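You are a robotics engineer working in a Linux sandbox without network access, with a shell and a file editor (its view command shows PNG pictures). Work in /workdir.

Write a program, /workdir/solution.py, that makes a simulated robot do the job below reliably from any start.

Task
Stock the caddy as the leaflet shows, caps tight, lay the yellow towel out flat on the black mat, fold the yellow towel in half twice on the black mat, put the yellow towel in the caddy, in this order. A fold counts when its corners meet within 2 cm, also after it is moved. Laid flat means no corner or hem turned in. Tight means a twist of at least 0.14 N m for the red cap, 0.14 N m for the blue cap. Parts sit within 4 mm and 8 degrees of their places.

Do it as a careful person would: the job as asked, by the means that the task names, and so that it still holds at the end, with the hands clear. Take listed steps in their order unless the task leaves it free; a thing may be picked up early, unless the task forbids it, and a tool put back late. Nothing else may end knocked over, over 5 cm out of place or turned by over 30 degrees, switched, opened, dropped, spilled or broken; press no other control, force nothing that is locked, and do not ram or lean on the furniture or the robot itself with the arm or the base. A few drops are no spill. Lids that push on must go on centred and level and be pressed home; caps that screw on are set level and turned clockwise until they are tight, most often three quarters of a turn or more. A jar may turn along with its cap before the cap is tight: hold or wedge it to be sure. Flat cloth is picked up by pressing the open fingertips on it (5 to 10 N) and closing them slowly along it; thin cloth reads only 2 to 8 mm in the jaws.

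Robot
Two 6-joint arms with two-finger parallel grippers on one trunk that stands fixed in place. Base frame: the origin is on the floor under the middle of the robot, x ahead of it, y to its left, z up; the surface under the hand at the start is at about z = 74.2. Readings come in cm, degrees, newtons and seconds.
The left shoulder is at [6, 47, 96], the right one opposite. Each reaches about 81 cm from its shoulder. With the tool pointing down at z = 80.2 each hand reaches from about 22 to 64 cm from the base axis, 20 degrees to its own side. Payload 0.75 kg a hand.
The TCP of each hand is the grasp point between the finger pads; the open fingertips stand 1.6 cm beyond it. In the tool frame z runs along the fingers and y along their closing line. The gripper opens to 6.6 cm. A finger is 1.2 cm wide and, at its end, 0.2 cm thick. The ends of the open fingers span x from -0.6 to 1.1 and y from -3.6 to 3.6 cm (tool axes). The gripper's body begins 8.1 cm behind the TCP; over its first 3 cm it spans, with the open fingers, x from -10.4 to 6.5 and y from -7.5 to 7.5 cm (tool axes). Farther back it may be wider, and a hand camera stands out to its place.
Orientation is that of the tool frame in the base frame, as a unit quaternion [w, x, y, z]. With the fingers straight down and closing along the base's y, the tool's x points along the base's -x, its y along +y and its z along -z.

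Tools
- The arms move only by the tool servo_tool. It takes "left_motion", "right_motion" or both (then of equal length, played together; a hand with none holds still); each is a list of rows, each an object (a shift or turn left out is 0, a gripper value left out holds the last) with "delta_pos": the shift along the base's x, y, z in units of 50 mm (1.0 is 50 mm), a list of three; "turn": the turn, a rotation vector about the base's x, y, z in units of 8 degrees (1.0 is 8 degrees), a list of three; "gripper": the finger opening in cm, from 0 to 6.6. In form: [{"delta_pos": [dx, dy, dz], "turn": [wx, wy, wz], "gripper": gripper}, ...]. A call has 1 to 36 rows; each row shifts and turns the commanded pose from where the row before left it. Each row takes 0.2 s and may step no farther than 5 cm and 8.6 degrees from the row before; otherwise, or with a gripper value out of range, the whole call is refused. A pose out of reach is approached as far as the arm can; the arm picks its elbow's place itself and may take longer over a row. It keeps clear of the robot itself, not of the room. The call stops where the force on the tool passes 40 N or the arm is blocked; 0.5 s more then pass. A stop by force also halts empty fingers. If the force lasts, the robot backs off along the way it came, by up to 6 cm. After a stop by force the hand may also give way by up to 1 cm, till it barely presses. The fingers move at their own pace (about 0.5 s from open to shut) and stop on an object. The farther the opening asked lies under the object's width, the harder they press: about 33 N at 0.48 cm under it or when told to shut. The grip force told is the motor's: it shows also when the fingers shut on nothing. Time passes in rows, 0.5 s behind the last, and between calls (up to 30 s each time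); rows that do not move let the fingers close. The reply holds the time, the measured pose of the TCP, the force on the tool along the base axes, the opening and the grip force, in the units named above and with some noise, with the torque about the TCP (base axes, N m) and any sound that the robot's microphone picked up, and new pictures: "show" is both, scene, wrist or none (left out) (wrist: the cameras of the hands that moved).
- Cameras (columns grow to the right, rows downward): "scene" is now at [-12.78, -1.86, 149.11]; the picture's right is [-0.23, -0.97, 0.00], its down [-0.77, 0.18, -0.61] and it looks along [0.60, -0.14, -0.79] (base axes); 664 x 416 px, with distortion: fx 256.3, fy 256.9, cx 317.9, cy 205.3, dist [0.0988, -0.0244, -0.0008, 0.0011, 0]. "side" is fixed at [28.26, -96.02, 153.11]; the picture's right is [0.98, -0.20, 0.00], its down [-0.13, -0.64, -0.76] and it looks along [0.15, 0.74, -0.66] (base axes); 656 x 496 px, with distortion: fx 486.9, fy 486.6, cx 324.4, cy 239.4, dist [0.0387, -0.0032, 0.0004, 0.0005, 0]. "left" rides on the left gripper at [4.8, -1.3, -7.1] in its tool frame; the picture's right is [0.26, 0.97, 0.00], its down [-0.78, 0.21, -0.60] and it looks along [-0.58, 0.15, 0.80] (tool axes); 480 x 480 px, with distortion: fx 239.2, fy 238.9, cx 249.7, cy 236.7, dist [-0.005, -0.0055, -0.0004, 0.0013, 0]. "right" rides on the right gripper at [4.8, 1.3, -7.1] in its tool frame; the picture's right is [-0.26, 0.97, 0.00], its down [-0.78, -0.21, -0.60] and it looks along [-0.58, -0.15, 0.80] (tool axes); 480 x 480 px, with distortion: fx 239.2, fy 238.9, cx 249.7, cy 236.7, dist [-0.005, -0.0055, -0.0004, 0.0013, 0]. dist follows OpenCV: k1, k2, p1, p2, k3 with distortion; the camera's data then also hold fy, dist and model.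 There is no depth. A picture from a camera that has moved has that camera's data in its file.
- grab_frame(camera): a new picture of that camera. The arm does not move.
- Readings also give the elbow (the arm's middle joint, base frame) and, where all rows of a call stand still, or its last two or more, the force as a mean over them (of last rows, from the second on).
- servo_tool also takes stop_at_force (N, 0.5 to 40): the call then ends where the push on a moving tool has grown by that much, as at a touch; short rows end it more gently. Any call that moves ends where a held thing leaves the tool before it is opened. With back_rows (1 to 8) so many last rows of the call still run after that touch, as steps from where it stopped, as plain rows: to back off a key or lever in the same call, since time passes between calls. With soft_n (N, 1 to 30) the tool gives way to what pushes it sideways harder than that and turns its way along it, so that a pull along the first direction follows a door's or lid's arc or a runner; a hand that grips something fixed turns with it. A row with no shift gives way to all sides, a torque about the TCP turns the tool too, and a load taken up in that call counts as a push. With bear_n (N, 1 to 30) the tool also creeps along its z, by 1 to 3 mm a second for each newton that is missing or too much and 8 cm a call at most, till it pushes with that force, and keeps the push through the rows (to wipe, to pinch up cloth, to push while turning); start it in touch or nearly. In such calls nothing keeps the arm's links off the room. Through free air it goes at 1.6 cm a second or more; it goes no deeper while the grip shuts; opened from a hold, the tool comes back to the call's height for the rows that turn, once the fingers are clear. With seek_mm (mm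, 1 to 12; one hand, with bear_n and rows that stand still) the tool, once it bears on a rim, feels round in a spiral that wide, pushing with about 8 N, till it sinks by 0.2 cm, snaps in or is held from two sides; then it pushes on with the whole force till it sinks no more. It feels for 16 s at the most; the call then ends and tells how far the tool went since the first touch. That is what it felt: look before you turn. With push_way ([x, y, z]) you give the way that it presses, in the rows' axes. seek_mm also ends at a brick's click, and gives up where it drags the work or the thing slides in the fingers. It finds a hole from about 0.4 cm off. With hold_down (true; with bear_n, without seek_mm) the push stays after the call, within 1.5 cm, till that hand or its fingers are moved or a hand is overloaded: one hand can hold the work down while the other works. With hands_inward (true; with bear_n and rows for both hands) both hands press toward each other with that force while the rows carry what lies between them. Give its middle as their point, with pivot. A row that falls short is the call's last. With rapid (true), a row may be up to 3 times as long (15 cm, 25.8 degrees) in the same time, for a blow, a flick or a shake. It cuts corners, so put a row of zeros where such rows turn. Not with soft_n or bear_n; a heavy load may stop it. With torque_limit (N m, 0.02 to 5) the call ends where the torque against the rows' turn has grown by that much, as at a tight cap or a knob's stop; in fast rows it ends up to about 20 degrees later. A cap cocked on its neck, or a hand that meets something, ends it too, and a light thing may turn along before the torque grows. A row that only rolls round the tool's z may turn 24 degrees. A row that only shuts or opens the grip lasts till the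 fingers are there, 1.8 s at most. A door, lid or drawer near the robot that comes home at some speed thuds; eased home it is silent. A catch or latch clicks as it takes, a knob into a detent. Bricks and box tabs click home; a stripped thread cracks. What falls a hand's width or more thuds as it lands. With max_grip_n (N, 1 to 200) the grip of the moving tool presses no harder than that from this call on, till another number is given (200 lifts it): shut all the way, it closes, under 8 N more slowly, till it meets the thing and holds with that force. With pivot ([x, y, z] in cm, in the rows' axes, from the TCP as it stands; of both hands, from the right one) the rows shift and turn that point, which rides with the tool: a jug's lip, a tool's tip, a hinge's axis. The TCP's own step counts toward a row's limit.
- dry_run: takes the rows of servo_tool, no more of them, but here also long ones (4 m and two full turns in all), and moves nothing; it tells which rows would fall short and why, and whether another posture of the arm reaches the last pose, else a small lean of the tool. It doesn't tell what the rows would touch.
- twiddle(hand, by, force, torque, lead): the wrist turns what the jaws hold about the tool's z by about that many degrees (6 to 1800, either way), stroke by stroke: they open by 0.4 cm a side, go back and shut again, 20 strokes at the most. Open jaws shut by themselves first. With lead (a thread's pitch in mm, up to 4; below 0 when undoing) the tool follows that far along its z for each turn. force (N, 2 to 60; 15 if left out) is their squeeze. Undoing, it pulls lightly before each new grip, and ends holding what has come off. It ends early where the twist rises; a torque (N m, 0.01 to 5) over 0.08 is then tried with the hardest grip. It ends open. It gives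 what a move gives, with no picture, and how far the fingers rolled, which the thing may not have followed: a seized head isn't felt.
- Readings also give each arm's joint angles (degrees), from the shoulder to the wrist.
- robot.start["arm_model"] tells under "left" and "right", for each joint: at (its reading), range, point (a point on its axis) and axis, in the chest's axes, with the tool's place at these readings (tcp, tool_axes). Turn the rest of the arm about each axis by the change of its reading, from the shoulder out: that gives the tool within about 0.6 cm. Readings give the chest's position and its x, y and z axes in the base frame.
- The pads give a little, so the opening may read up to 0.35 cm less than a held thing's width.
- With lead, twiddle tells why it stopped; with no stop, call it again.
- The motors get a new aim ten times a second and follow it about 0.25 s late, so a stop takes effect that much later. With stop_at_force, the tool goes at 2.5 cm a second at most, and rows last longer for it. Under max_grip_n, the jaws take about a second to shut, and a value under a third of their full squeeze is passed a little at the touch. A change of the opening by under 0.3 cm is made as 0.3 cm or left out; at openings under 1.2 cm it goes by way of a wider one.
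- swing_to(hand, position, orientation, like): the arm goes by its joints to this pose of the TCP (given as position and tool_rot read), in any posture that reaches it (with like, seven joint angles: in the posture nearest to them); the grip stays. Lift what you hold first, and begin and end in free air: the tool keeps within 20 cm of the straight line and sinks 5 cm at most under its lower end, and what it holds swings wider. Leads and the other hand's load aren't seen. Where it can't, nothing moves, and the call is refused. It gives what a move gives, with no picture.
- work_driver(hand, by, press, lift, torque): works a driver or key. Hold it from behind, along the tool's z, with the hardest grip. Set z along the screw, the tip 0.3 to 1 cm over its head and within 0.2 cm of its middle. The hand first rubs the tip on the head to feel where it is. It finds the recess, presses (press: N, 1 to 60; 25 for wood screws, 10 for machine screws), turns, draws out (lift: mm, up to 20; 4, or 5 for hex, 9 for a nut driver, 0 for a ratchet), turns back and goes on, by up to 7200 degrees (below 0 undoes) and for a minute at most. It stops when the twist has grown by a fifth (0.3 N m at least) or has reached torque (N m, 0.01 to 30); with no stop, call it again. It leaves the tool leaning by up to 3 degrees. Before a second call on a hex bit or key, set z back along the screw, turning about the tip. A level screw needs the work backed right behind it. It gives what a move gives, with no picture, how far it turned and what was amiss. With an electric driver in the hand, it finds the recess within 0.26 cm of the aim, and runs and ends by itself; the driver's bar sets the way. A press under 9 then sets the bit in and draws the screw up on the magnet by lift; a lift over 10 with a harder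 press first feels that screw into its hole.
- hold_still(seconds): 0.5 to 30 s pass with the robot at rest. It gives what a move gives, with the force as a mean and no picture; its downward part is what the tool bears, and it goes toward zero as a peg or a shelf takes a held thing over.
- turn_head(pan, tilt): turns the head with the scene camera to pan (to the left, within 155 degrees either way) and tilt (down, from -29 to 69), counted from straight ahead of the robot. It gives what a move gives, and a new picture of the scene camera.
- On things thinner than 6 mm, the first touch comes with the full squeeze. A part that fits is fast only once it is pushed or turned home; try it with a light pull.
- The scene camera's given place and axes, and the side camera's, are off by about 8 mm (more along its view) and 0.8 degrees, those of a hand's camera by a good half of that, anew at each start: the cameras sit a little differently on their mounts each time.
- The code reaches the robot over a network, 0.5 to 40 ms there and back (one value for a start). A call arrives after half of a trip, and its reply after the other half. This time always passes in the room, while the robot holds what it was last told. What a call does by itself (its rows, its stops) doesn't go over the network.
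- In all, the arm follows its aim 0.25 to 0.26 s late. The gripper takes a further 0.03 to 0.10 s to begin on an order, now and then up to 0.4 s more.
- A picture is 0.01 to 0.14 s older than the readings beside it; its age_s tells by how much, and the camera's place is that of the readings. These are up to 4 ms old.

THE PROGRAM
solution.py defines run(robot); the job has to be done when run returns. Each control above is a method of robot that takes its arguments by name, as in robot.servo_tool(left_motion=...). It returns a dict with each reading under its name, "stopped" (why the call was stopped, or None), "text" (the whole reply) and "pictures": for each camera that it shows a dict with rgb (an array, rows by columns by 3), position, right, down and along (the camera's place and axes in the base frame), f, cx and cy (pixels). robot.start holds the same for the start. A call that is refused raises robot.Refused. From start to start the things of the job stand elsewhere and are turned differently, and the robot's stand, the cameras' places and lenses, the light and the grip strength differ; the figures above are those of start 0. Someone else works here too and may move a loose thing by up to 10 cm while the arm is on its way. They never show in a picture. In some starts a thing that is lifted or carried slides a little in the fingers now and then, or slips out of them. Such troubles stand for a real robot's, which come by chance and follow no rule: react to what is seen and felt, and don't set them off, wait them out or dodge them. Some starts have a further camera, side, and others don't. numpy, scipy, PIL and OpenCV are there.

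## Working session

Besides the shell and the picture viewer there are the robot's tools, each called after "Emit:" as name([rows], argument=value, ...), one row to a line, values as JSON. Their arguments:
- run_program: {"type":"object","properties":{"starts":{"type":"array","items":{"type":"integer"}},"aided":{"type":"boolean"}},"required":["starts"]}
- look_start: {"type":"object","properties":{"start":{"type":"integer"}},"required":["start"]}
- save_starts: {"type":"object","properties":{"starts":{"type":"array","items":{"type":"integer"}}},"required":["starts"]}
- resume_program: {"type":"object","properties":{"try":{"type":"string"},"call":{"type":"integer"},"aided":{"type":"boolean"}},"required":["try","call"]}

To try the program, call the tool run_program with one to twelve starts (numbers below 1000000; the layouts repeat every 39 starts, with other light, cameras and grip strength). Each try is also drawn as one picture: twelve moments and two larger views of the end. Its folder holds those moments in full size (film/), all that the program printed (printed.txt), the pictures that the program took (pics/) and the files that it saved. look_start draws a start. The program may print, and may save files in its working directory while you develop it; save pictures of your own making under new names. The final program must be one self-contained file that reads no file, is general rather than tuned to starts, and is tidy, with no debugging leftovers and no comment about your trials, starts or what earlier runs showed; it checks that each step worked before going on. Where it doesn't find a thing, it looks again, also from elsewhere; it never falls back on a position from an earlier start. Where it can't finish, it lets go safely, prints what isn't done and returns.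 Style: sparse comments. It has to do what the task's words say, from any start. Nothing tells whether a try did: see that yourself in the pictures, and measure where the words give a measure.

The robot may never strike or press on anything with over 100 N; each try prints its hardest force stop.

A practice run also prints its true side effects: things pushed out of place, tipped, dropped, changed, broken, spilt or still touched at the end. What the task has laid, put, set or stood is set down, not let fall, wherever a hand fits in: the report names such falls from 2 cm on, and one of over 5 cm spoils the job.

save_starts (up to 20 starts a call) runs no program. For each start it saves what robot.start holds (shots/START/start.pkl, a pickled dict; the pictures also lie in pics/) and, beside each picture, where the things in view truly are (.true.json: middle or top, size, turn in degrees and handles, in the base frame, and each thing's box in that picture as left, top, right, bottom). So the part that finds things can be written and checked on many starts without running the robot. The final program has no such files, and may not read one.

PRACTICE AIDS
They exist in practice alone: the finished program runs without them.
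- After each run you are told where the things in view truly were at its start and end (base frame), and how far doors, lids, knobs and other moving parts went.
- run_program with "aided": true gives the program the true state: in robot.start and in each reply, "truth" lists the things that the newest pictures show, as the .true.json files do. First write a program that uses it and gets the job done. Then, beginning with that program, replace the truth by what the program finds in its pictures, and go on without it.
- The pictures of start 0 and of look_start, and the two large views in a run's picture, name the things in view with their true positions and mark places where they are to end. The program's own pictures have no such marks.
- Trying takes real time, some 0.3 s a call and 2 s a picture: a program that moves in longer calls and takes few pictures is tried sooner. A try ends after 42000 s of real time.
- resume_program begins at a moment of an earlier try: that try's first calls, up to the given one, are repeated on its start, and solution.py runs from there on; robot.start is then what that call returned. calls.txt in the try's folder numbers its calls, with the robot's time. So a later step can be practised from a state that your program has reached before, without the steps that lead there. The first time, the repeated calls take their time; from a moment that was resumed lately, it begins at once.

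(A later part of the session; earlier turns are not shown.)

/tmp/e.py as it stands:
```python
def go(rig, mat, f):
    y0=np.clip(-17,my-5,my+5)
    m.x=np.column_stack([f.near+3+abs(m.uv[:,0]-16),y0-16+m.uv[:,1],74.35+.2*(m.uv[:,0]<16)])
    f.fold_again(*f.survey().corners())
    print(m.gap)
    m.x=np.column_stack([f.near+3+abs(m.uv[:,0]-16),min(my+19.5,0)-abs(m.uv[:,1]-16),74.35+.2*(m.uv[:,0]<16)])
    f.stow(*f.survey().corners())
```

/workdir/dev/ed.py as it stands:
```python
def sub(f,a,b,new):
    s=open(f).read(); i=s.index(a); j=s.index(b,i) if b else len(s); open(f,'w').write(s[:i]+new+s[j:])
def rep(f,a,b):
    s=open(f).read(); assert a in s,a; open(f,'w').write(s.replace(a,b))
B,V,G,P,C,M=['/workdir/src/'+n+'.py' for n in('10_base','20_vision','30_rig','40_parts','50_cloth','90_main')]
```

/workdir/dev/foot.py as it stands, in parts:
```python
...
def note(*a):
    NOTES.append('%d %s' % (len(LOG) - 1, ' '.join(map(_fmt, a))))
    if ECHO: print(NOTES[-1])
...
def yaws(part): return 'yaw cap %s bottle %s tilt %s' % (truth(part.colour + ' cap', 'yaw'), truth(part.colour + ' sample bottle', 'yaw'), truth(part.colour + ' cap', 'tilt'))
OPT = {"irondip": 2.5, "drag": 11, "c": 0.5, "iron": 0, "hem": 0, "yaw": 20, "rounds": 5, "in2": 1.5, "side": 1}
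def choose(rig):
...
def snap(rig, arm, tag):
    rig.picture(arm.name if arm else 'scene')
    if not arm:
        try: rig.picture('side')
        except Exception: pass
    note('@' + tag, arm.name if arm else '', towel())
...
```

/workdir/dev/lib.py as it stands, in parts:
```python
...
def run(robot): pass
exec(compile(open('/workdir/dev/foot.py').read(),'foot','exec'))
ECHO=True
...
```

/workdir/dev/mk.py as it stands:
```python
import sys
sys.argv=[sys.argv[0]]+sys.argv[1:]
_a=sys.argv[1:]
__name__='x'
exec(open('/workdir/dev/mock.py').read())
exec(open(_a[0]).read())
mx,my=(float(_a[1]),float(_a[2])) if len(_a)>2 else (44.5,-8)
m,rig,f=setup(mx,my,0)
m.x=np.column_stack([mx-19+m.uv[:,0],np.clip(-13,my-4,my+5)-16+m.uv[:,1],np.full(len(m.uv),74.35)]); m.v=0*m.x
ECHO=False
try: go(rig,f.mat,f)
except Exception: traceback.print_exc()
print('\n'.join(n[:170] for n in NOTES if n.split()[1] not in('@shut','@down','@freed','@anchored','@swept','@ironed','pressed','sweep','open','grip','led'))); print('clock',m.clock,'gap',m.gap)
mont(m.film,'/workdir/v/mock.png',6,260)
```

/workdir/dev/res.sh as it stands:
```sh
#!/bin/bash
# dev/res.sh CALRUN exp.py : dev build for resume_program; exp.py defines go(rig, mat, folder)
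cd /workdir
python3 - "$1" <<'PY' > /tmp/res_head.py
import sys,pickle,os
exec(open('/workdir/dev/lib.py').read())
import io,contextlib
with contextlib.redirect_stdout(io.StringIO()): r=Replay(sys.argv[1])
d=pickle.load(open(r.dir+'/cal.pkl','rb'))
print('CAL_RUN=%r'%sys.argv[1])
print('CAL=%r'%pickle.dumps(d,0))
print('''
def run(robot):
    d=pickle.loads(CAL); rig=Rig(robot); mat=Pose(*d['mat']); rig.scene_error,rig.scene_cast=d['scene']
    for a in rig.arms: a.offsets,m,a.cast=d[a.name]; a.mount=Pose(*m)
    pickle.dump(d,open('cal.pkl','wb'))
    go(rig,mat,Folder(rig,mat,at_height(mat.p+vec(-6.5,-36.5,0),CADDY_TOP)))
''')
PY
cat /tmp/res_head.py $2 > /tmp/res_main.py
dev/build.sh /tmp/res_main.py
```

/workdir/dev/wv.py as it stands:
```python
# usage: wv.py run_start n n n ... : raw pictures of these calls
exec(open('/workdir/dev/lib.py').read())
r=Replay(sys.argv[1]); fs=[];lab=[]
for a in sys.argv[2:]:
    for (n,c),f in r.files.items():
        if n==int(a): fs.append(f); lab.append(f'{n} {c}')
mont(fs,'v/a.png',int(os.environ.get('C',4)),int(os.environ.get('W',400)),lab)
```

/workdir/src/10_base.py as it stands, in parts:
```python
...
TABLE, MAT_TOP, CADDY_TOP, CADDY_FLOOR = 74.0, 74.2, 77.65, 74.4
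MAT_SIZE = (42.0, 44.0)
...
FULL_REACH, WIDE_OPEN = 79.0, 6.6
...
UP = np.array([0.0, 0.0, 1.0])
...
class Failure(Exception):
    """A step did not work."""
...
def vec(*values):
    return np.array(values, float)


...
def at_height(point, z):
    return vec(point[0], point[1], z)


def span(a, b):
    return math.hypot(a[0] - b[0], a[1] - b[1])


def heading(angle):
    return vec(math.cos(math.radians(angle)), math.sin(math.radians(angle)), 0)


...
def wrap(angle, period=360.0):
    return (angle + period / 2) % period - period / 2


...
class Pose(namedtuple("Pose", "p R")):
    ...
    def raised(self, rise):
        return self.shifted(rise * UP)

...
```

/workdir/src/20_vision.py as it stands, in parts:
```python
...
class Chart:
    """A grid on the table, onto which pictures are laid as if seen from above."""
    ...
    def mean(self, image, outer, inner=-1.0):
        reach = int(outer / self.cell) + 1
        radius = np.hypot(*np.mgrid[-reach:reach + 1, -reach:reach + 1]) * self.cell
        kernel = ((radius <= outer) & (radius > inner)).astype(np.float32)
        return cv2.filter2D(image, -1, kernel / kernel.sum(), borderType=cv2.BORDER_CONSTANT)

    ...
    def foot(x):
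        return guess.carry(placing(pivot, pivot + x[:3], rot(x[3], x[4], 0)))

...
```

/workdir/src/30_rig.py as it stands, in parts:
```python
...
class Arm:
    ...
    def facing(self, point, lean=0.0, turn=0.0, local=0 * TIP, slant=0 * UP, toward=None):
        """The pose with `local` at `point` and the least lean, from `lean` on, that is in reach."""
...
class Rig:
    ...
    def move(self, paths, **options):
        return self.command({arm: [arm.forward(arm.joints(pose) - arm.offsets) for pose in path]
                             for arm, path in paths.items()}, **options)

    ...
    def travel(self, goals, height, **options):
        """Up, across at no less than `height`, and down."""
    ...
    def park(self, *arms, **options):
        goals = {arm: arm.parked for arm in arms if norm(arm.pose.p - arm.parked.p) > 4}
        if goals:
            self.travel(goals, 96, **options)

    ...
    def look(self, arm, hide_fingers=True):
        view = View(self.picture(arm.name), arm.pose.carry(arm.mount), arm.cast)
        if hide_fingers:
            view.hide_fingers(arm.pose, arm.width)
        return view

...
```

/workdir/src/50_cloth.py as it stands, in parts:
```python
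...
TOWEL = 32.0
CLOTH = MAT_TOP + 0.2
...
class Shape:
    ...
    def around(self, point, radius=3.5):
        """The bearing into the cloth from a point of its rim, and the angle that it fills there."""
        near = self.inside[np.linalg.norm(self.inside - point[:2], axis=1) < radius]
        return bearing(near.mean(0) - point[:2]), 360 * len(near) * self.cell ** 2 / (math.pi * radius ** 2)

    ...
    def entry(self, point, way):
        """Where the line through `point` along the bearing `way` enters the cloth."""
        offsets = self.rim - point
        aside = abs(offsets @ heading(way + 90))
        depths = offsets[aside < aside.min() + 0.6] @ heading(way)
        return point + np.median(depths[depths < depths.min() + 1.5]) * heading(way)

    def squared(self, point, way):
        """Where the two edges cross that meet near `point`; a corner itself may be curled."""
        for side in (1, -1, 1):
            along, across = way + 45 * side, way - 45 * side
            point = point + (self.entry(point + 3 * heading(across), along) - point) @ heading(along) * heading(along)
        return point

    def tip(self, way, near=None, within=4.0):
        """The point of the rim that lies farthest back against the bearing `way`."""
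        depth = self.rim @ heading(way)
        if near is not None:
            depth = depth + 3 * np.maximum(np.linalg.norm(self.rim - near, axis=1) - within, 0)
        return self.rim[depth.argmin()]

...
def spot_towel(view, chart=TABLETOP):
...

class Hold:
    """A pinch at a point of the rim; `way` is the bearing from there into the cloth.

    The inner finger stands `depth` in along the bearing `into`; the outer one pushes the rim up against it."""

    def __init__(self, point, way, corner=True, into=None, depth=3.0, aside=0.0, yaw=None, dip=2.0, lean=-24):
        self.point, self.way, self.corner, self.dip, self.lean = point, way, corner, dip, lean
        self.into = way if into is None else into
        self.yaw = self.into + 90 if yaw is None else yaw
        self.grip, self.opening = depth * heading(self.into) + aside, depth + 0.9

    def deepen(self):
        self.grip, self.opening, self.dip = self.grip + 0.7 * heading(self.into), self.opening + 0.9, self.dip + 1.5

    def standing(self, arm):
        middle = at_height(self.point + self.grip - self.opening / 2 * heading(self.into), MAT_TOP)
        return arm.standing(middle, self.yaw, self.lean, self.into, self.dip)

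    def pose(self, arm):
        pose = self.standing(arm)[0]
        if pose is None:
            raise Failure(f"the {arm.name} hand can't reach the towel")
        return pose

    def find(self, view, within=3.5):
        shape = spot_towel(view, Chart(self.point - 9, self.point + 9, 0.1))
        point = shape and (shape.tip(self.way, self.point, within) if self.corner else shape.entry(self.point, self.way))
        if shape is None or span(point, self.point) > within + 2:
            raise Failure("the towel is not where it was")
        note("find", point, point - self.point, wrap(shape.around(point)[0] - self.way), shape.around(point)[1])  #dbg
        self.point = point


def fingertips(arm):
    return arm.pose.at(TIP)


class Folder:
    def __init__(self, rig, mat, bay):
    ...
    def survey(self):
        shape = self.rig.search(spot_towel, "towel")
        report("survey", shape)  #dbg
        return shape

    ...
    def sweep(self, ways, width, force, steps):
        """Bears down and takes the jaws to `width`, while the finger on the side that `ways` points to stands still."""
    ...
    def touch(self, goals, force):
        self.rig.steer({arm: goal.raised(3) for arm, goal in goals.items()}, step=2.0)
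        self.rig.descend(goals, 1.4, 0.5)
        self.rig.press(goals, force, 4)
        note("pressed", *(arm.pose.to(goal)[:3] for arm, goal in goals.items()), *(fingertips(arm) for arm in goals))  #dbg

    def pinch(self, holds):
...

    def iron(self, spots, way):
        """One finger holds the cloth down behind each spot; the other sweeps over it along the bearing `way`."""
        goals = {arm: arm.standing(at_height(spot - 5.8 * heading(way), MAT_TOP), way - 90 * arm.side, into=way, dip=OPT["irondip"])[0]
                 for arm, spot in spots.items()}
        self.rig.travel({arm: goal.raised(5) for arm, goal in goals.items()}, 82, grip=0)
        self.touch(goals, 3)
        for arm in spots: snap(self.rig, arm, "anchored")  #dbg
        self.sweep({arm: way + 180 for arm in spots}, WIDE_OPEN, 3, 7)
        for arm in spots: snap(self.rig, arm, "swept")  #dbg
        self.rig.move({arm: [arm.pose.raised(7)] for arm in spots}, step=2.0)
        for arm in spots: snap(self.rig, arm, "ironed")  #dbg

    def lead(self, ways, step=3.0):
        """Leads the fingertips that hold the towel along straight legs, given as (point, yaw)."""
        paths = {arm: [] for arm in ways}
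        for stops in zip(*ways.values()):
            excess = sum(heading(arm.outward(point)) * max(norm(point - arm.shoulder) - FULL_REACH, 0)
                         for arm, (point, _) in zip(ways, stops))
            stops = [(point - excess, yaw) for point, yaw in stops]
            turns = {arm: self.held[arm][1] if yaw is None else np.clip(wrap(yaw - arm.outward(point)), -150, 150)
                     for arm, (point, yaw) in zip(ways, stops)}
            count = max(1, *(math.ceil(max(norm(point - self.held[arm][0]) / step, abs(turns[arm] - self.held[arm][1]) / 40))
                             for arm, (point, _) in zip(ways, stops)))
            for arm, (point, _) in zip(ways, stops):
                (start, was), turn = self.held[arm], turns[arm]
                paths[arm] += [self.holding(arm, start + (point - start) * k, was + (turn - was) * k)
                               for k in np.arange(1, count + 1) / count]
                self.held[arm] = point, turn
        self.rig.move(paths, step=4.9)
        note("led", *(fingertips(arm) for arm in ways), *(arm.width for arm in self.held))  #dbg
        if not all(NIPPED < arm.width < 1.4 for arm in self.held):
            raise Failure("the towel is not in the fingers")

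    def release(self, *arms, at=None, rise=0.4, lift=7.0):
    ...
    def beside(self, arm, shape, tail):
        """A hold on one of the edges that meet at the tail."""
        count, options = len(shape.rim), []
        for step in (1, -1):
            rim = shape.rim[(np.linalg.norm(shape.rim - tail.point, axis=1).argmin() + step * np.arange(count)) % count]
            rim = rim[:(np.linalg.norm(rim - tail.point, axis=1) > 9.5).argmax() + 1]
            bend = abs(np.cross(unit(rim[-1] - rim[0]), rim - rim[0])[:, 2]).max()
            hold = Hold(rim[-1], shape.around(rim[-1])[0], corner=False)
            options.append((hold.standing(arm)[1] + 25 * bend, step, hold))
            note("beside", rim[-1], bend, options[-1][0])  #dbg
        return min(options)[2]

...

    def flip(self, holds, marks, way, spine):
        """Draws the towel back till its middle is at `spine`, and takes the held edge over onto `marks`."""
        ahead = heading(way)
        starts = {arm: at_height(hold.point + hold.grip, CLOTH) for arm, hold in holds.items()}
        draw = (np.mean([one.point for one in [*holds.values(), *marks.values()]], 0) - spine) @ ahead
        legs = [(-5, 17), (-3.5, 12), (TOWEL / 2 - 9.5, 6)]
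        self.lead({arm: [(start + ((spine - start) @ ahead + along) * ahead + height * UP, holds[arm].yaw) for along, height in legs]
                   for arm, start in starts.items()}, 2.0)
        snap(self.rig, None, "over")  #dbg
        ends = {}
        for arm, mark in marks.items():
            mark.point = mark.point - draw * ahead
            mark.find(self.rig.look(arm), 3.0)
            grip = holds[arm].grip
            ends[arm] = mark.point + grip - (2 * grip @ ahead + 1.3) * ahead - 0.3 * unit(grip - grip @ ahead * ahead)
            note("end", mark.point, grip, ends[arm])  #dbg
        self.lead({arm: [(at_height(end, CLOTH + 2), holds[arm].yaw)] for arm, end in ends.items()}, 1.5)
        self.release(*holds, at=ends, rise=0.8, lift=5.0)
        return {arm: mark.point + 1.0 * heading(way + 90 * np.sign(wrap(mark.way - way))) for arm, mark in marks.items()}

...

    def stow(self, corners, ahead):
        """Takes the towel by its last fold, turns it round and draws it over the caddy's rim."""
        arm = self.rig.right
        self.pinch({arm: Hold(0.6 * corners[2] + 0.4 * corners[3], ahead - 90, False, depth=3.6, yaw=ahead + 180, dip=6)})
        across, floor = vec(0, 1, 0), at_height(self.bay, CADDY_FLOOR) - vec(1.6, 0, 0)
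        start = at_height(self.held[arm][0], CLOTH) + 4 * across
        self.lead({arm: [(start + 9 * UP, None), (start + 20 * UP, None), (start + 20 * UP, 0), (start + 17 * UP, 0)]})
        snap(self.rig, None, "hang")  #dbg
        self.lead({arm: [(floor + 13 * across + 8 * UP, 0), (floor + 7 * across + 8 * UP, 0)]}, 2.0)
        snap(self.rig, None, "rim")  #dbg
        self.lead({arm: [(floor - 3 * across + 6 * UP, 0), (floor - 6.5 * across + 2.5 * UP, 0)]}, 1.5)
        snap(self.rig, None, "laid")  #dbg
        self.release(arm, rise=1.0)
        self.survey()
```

View /workdir/v/a.png

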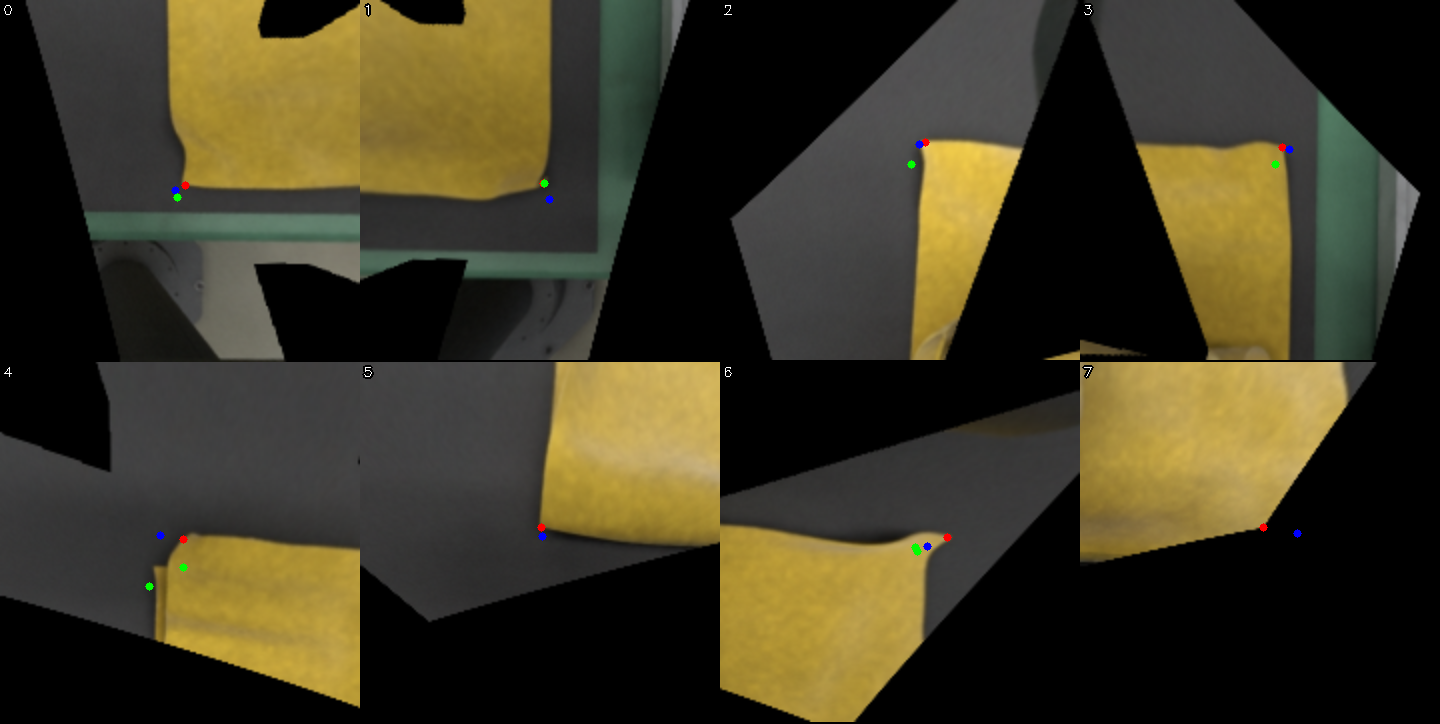

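```bash
cd /workdir; cat > /tmp/p.py <<'E'
exec(open('/workdir/dev/ed.py').read())
sub(C,'class Hold:','def fingertips','''class Hold:
    """A pinch at a point of the rim: at a "tip", a "square" corner or an "edge". `way` leads from there into the cloth.

    The inner finger stands `depth` in along the bearing `into`; the outer one pushes the rim up against it."""

    def __init__(self, point, way, kind="tip", into=None, depth=3.0, aside=0.0, yaw=None, dip=2.0, lean=-24):
        self.point, self.way, self.kind, self.dip, self.lean = point, way, kind, dip, lean
        self.into = way if into is None else into
        self.yaw = self.into + 90 if yaw is None else yaw
        self.grip, self.opening = depth * heading(self.into) + aside, depth + 0.9

    def deepen(self):
        self.grip, self.opening, self.dip = self.grip + 0.7 * heading(self.into), self.opening + 0.9, self.dip + 1.5

    def standing(self, arm):
        middle = at_height(self.point + self.grip - self.opening / 2 * heading(self.into), MAT_TOP)
        return arm.standing(middle, self.yaw, self.lean, self.into, self.dip)

    def pose(self, arm):
        pose = self.standing(arm)[0]
        if pose is None:
            raise Failure(f"the {arm.name} hand can't reach the towel")
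        return pose

    def find(self, view, within=3.5):
        shape = spot_towel(view, Chart(self.point - 9, self.point + 9, 0.1))
        if shape is None:
            raise Failure("the towel is not where it was")
        point = shape.entry(self.point, self.way) if self.kind == "edge" else shape.tip(self.way, self.point, within)
        if self.kind == "square":
            point = min(shape.squared(point, self.way), point, key=lambda one: span(one, point) > 2)
        if span(point, self.point) > within + 2:
            raise Failure("the towel is not where it was")
        note("find", point, point - self.point, wrap(shape.around(point)[0] - self.way), shape.around(point)[1])  #dbg
        self.point = point


''')
rep(C,'corner=False)','"edge")')
sub(C,'    def iron(self','    def lead(self','''    def iron(self, strokes):
        """For each (corner, bearing, distance): one finger holds the cloth that far behind the corner, the other wipes it out."""
        goals = {arm: arm.standing(at_height(corner - distance * heading(way), MAT_TOP), way - 90 * arm.side, into=way, dip=OPT["irondip"])[0]
                 for arm, (corner, way, distance) in strokes.items()}
        self.rig.travel({arm: goal.raised(5) for arm, goal in goals.items()}, 82, grip=0)
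        self.touch(goals, 2)
        for arm in goals: snap(self.rig, arm, "anchored")  #dbg
        self.sweep({arm: way + 180 for arm, (_, way, _) in strokes.items()}, WIDE_OPEN, 2, 7)
        for arm in goals: snap(self.rig, arm, "swept")  #dbg
        self.rig.move({arm: [arm.pose.raised(7)] for arm in goals}, step=2.0)
        for arm in goals: snap(self.rig, arm, "ironed")  #dbg

''')
sub(C,'    def flip(self','    def stow(','''    def flip(self, holds, marks, way, spine, watchers):
        """Draws the towel back till its middle is at `spine`, and takes the held edge over onto `marks`.

        Gives the strokes that iron the released corners."""
        ahead = heading(way)
        starts = {arm: at_height(hold.point + hold.grip, CLOTH) for arm, hold in holds.items()}
        draw = (np.mean([one.point for one in [*holds.values(), *marks.values()]], 0) - spine) @ ahead
        legs = [(-5, 17), (-3.5, 12), (TOWEL / 2 - 9.5, 6)]
        self.lead({arm: [(start + ((spine - start) @ ahead + along) * ahead + height * UP, holds[arm].yaw) for along, height in legs]
                   for arm, start in starts.items()}, 2.0)
        snap(self.rig, None, "over")  #dbg
        shift, ends, strokes = -draw * ahead, {}, {}
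        for arm, mark in marks.items():
            before, mark.point = mark.point, mark.point + shift
            if arm in watchers:
                mark.find(self.rig.look(arm), 3.0)
                shift = mark.point - before
            side = np.sign(wrap(mark.way - way))
            inward, grip = heading(way + 90 * side), holds[arm].grip
            tab = grip @ ahead + 1.3
            ends[arm] = mark.point + (grip @ inward - 0.3) * inward - tab * ahead
            strokes[arm] = mark.point + 0.6 * inward, way - 18 * side, tab + 2.6
            note("end", mark.point, grip, ends[arm])  #dbg
        self.lead({arm: [(at_height(end, CLOTH + 2), holds[arm].yaw)] for arm, end in ends.items()}, 1.5)
        self.release(*holds, at=ends, rise=0.8, lift=5.0)
        return strokes

    def fold_once(self, corners, ahead):
        left, right = self.rig.arms
        holds = {arm: Hold(corner, ahead - 45 * arm.side, "tip", ahead, 1.8, 1.1 * heading(ahead - 90 * arm.side), ahead - 90 * arm.side)
                 for arm, corner in ((left, corners[3]), (right, corners[0]))}
        marks = {left: Hold(corners[2], ahead - 135, "square"), right: Hold(corners[1], ahead + 135, "square")}
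        self.pinch(holds)
        self.iron(self.flip(holds, marks, ahead, vec(self.near + 3, np.mean(corners, 0)[1], CLOTH), holds))

    def fold_again(self, corners, ahead):
        """The hands work close together here, so they lean away from each other."""
        left, right = self.rig.arms
        way = ahead - 90
        holds = {right: Hold(corners[2], ahead - 135, "square", way, 3.2, -2.2 * heading(ahead), ahead, 7),
                 left: Hold(corners[3], ahead - 45, "tip", way, 2.6, 1.0 * heading(ahead), ahead, 4, 36)}
        marks = {right: Hold(corners[1], ahead + 135, "square"), left: Hold(corners[0], ahead + 45)}
        self.slants = {left: (vec(35, 0, 0), None), right: (vec(-12, 0, 0), 90)}
        self.pinch({right: holds[right]})
        self.lead({right: [self.held[right][:1] + (ahead,)]})
        self.pinch({left: holds[left]})
        spine = vec(np.mean(corners, 0)[0], min(self.mat.p[1] + MAT_SIZE[1] / 2 - 2.5, 0), CLOTH)
        strokes = self.flip(holds, marks, way, spine, [right])
        self.slants = {}
        self.rig.park(left)
        for arm in (left, right):
            self.iron({right: strokes[arm]})

''')
rep(C,'ahead - 90, False, depth=3.6','ahead - 90, "edge", depth=3.6')
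rep('/workdir/dev/foot.py','"irondip": 2.5','"irondip": 6')
E
python3 /tmp/p.py
cat > dev/e9.py <<'E'
def go(rig, mat, f):
    right = rig.right
    f.fold_once(*f.survey().corners())
    corners, ahead = f.survey().corners()
    note("half", vec(*(span(corners[k - 1], corners[k]) for k in range(4))), ahead, *corners)
    f.fold_again(corners, ahead)
    corners, ahead = f.survey().corners()
    note("quarter", vec(*(span(corners[k - 1], corners[k]) for k in range(4))), ahead, *corners)
    rig.travel({right: right.facing(vec(40, -14, 86))}, 90); snap(rig, right, 'end')
    f.stow(corners, ahead)
E
dev/res.sh 010_start10 dev/e9.py;  python3 dev/mk.py /tmp/e.py 49.5 -23 | head -8;
```

```text
1405 solution.py
(np.float64(2.1691985649653276), array([35.1 , -3.57, 76.53]), array([46.01, -5.64, 79.56]))
1 @survey 561.06 open None top 74.6 own [[47.5,-34.0,74.6],[47.5,-34.0,74.4],[47.5,-2.0,74.4],[47.5,-2.0,74.6]]
3 find [47.50 -2.00 74.40] [-0.50 0.00 0.00] -0.07 93.36
14 find [34.30 -1.65 74.40] [2.80 0.10 0.00] 5.75 115.06
24 @over  open None top 81.2 own [[46.7,-17.5,74.4],[47.6,-17.5,74.4],[46.8,-8.3,77.4],[47.3,-8.4,77.5]]
25 find [47.15 -17.47 74.40] [-0.60 2.30 0.00] -2.16 101.87
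25 end [47.15 -17.47 74.40] [-1.84 -3.05 0.00] [45.61 -13.13 74.40]
25 end [30.65 -17.22 74.40] [1.30 -2.93 0.00] [31.65 -13.00 74.40]
```

Emit:
resume_program(try="010_start10", call=362, aided=true)

```text
start 10: the program ran to its end; ended at 637 s after 130 calls; force stops 0; side effects: none; picture: runs/021_start10/film.png
truly, at the start (base frame, cm): red sample bottle middle [35.8, 30.6, 78.3], turned -122.0 degrees; blue sample bottle middle [26.2, 40.3, 78.3], turned 93.0 degrees; red cap middle [39.5, 40.9, 74.8], turned 38.0 degrees; blue cap middle [34.9, 22.8, 74.8], turned 152.0 degrees; yellow towel middle [56.1, 29.8, 76.0], its own corners [[50.7, 27.7, 74.1], [54.9, 18.0, 74.1], [56.7, 20.4, 75.0], [50.5, 41.0, 74.1]], 20% lying open; black mat top [44.5, -8.0, 74.2], turned -90.0 degrees; caddy top [38.0, -44.5, 74.4], turned -90.0 degrees
truly, at the end (base frame, cm): red sample bottle middle [52.7, -38.7, 78.7], turned 128.0 degrees; blue sample bottle middle [52.7, -50.3, 78.7], turned -71.0 degrees; red cap middle [52.7, -38.7, 82.8], turned -138.0 degrees; blue cap middle [52.7, -50.3, 82.9], turned 39.0 degrees; yellow towel middle [38.2, -41.3, 75.8], its own corners [[30.8, -39.6, 76.1], [39.8, -30.7, 76.5], [36.0, -30.1, 75.9], [29.8, -37.5, 74.5]], 28% lying open; black mat top [44.5, -8.0, 74.2], turned -90.0 degrees; caddy top [38.1, -44.5, 74.4], turned -90.0 degrees; caddy middle [41.6, -44.5, 75.8], turned -90.0 degrees
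```

```bash
cd /workdir; cut -c1-150 runs/021_start10/notes.txt | grep -v '@[a-z]* left\|@anch\|@down\|pressed\| open \[' | tail -n +4
```

```text
10 sweep 0.26 0.22 anchor slid [-0.55 -0.17 0.07] [-0.28 0.18 0.04] 
12 @shut right open 0.94 top 75.8 own [[56.1,5.4,74.7],[25.8,4.1,74.7],[28.3,-27.1,74.7],[57.2,-26.8,74.8]]
13 grip [2.04 -1.52 0.00] 0.30 4.00
13 grip [1.82 1.15 0.00] 0.22 31.10
14 led [32.76 2.64 79.87] [32.93 -26.34 80.20] 0.30 0.22
16 @over  open 0.53 top 81.4 own [[44.3,3.3,74.7],[31.7,4.6,80.3],[32.6,-27.3,80.5],[43.2,-28.4,74.9]]
17 find [45.29 2.90 74.40] [2.20 -1.10 0.00] 2.69 90.92
17 end [45.29 2.90 74.40] [2.04 -1.52 0.00] [41.96 1.68 74.40]
18 find [43.89 -29.00 74.40] [-0.90 -0.40 0.00] -2.47 95.98
18 end [43.89 -29.00 74.40] [1.82 1.15 0.00] [40.77 -28.15 74.40]
19 led [41.11 1.40 75.63] [40.18 -27.82 76.08] 0.30 0.22
28 @freed right open 0.47 top 76.1 own [[44.4,3.3,74.6],[39.1,3.4,75.7],[40.5,-28.2,75.4],[43.2,-28.7,74.8]]
36 sweep 6.59 6.59 anchor slid [-0.45 -0.78 0.29] [-0.08 0.57 0.28] 
38 @swept right open 0.47 top 76.2 own [[44.4,3.3,74.6],[39.6,3.7,75.0],[44.3,-27.9,74.8],[43.2,-28.9,74.3]]
41 @ironed right open 0.47 top 76.5 own [[44.4,3.3,74.6],[40.0,3.9,74.7],[42.6,-28.0,76.3],[43.2,-28.9,74.5]]
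43 @survey 519.56 open 0.47 top 76.5 own [[44.4,3.3,74.6],[40.0,3.9,74.7],[42.5,-28.0,76.3],[43.2,-28.9,74.5]]
43 half [32.56 15.05 32.53 14.55] -2.43 [28.50 -28.25 74.40] [43.50 -29.50 74.40] [45.00 3.00 74.40] [30.50 4.25 74.40]
45 find [45.52 3.47 74.40] [0.52 0.47 0.00] 0.65 88.59
51 sweep 0.74 anchor slid [-0.54 0.57 -0.17] 
52 @shut right open 0.46 top 76.5 own [[44.0,2.8,74.3],[39.5,2.7,75.5],[42.5,-28.0,76.3],[43.2,-28.9,74.5]]
53 grip [-2.47 -2.81 0.00] 0.52 3.60
54 led [42.52 0.94 74.74] 0.22
56 find [33.70 3.95 74.40] [3.20 -0.30 0.00] -12.37 111.32
62 sweep 0.22 anchor slid [0.52 -0.11 0.04] 
64 grip [0.99 -2.56 0.00] 0.22 5.00
65 led [42.29 -7.15 77.83] [34.05 -6.23 79.77] 0.22 0.22
67 @over  open 0.3 top 80.7 own [[43.2,-6.6,78.3],[41.2,-6.6,80.2],[42.4,-20.2,76.3],[43.2,-21.2,74.5]]
68 find [43.70 -21.43 74.40] [-0.33 -4.45 0.00] 1.80 99.44
68 end [43.70 -21.43 74.40] [-2.47 -2.81 0.00] [41.84 -17.13 74.40]
68 end [28.70 -20.18 74.40] [0.99 -2.56 0.00] [29.66 -16.40 74.40]
69 led [41.11 -16.89 74.74] [30.52 -15.76 75.82] 0.22 0.22
77 @freed right open 0.25 top 78.1 own [[41.5,-17.3,76.2],[38.6,-20.8,75.6],[43.5,-21.1,75.8],[43.2,-21.2,74.3]]
86 sweep 6.59 anchor slid [0.09 0.20 0.16] 
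87 @swept right open 0.25 top 79.0 own [[32.0,-13.3,74.7],[29.8,-21.2,74.7],[43.5,-21.2,75.8],[43.2,-21.2,74.3]]
89 @ironed right open 0.26 top 78.7 own [[31.6,-14.3,74.9],[30.0,-21.1,74.4],[43.5,-21.2,75.8],[43.2,-21.2,74.3]]
96 sweep 6.59 anchor slid [-0.09 0.84 0.29] 
97 @swept right open 0.26 top 78.6 own [[31.6,-14.3,74.9],[30.3,-21.0,74.4],[43.8,-20.4,75.8],[43.2,-21.2,74.3]]
99 @ironed right open 0.26 top 78.6 own [[31.6,-14.3,74.9],[30.3,-21.0,74.4],[43.9,-20.8,75.7],[43.2,-21.3,74.3]]
101 @survey 288.31 open 0.26 top 78.6 own [[31.6,-14.3,74.9],[30.3,-21.0,74.4],[43.9,-20.8,75.7],[43.2,-21.3,74.3]]
101 quarter [17.12 16.55 13.25 15.34] -2.66 [28.75 -20.00 74.40] [45.25 -21.25 74.40] [45.25 -8.00 74.40] [30.75 -3.00 74.40]
103 @end right open 0.26 top 78.6 own [[31.6,-14.3,74.9],[30.3,-21.0,74.4],[43.9,-20.8,75.7],[43.2,-21.3,74.3]]
105 find [39.49 -5.05 74.40] [0.04 0.95 0.00] -20.17 173.34
111 sweep 0.55 anchor slid [-0.62 0.53 -0.06] 
112 @shut right open 0.24 top 78.7 own [[32.0,-14.9,75.4],[30.6,-20.8,74.3],[43.7,-20.9,75.8],[43.2,-21.3,74.3]]
113 grip [-0.12 -3.49 0.00] 0.22 30.90
114 led [38.25 -4.24 90.81] 0.22
116 @hang  open 0.12 top 92.3 own [[34.3,-2.6,79.2],[32.4,-7.1,74.3],[43.5,-9.4,74.3],[34.5,-9.6,75.9]]
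117 led [36.56 -37.63 81.43] 0.22
119 @rim  open 0.22 top 83.1 own [[32.0,-26.3,75.7],[36.8,-18.0,75.4],[37.3,-18.3,75.3],[30.7,-25.1,74.4]]
120 led [36.68 -51.11 76.62] 0.22
122 @laid  open 0.27 top 79.3 own [[30.9,-39.3,76.1],[39.8,-30.5,76.4],[36.2,-29.5,76.2],[29.9,-37.1,74.7]]
128 @freed right open 0.28 top 79.1 own [[30.8,-39.6,76.1],[39.8,-30.7,76.5],[36.0,-30.1,75.9],[29.8,-37.5,74.5]]
130 @survey 298.75 open 0.28 top 79.1 own [[30.8,-39.6,76.1],[39.8,-30.7,76.5],[36.0,-30.1,75.9],[29.8,-37.5,74.5]]
```

```bash
cd /workdir; C=5 W=360 python3 dev/wv.py 021_start10 11 12 23 24 27 28 34 35 37 38 40 41 52 56 77
```

```text
(no output)
```

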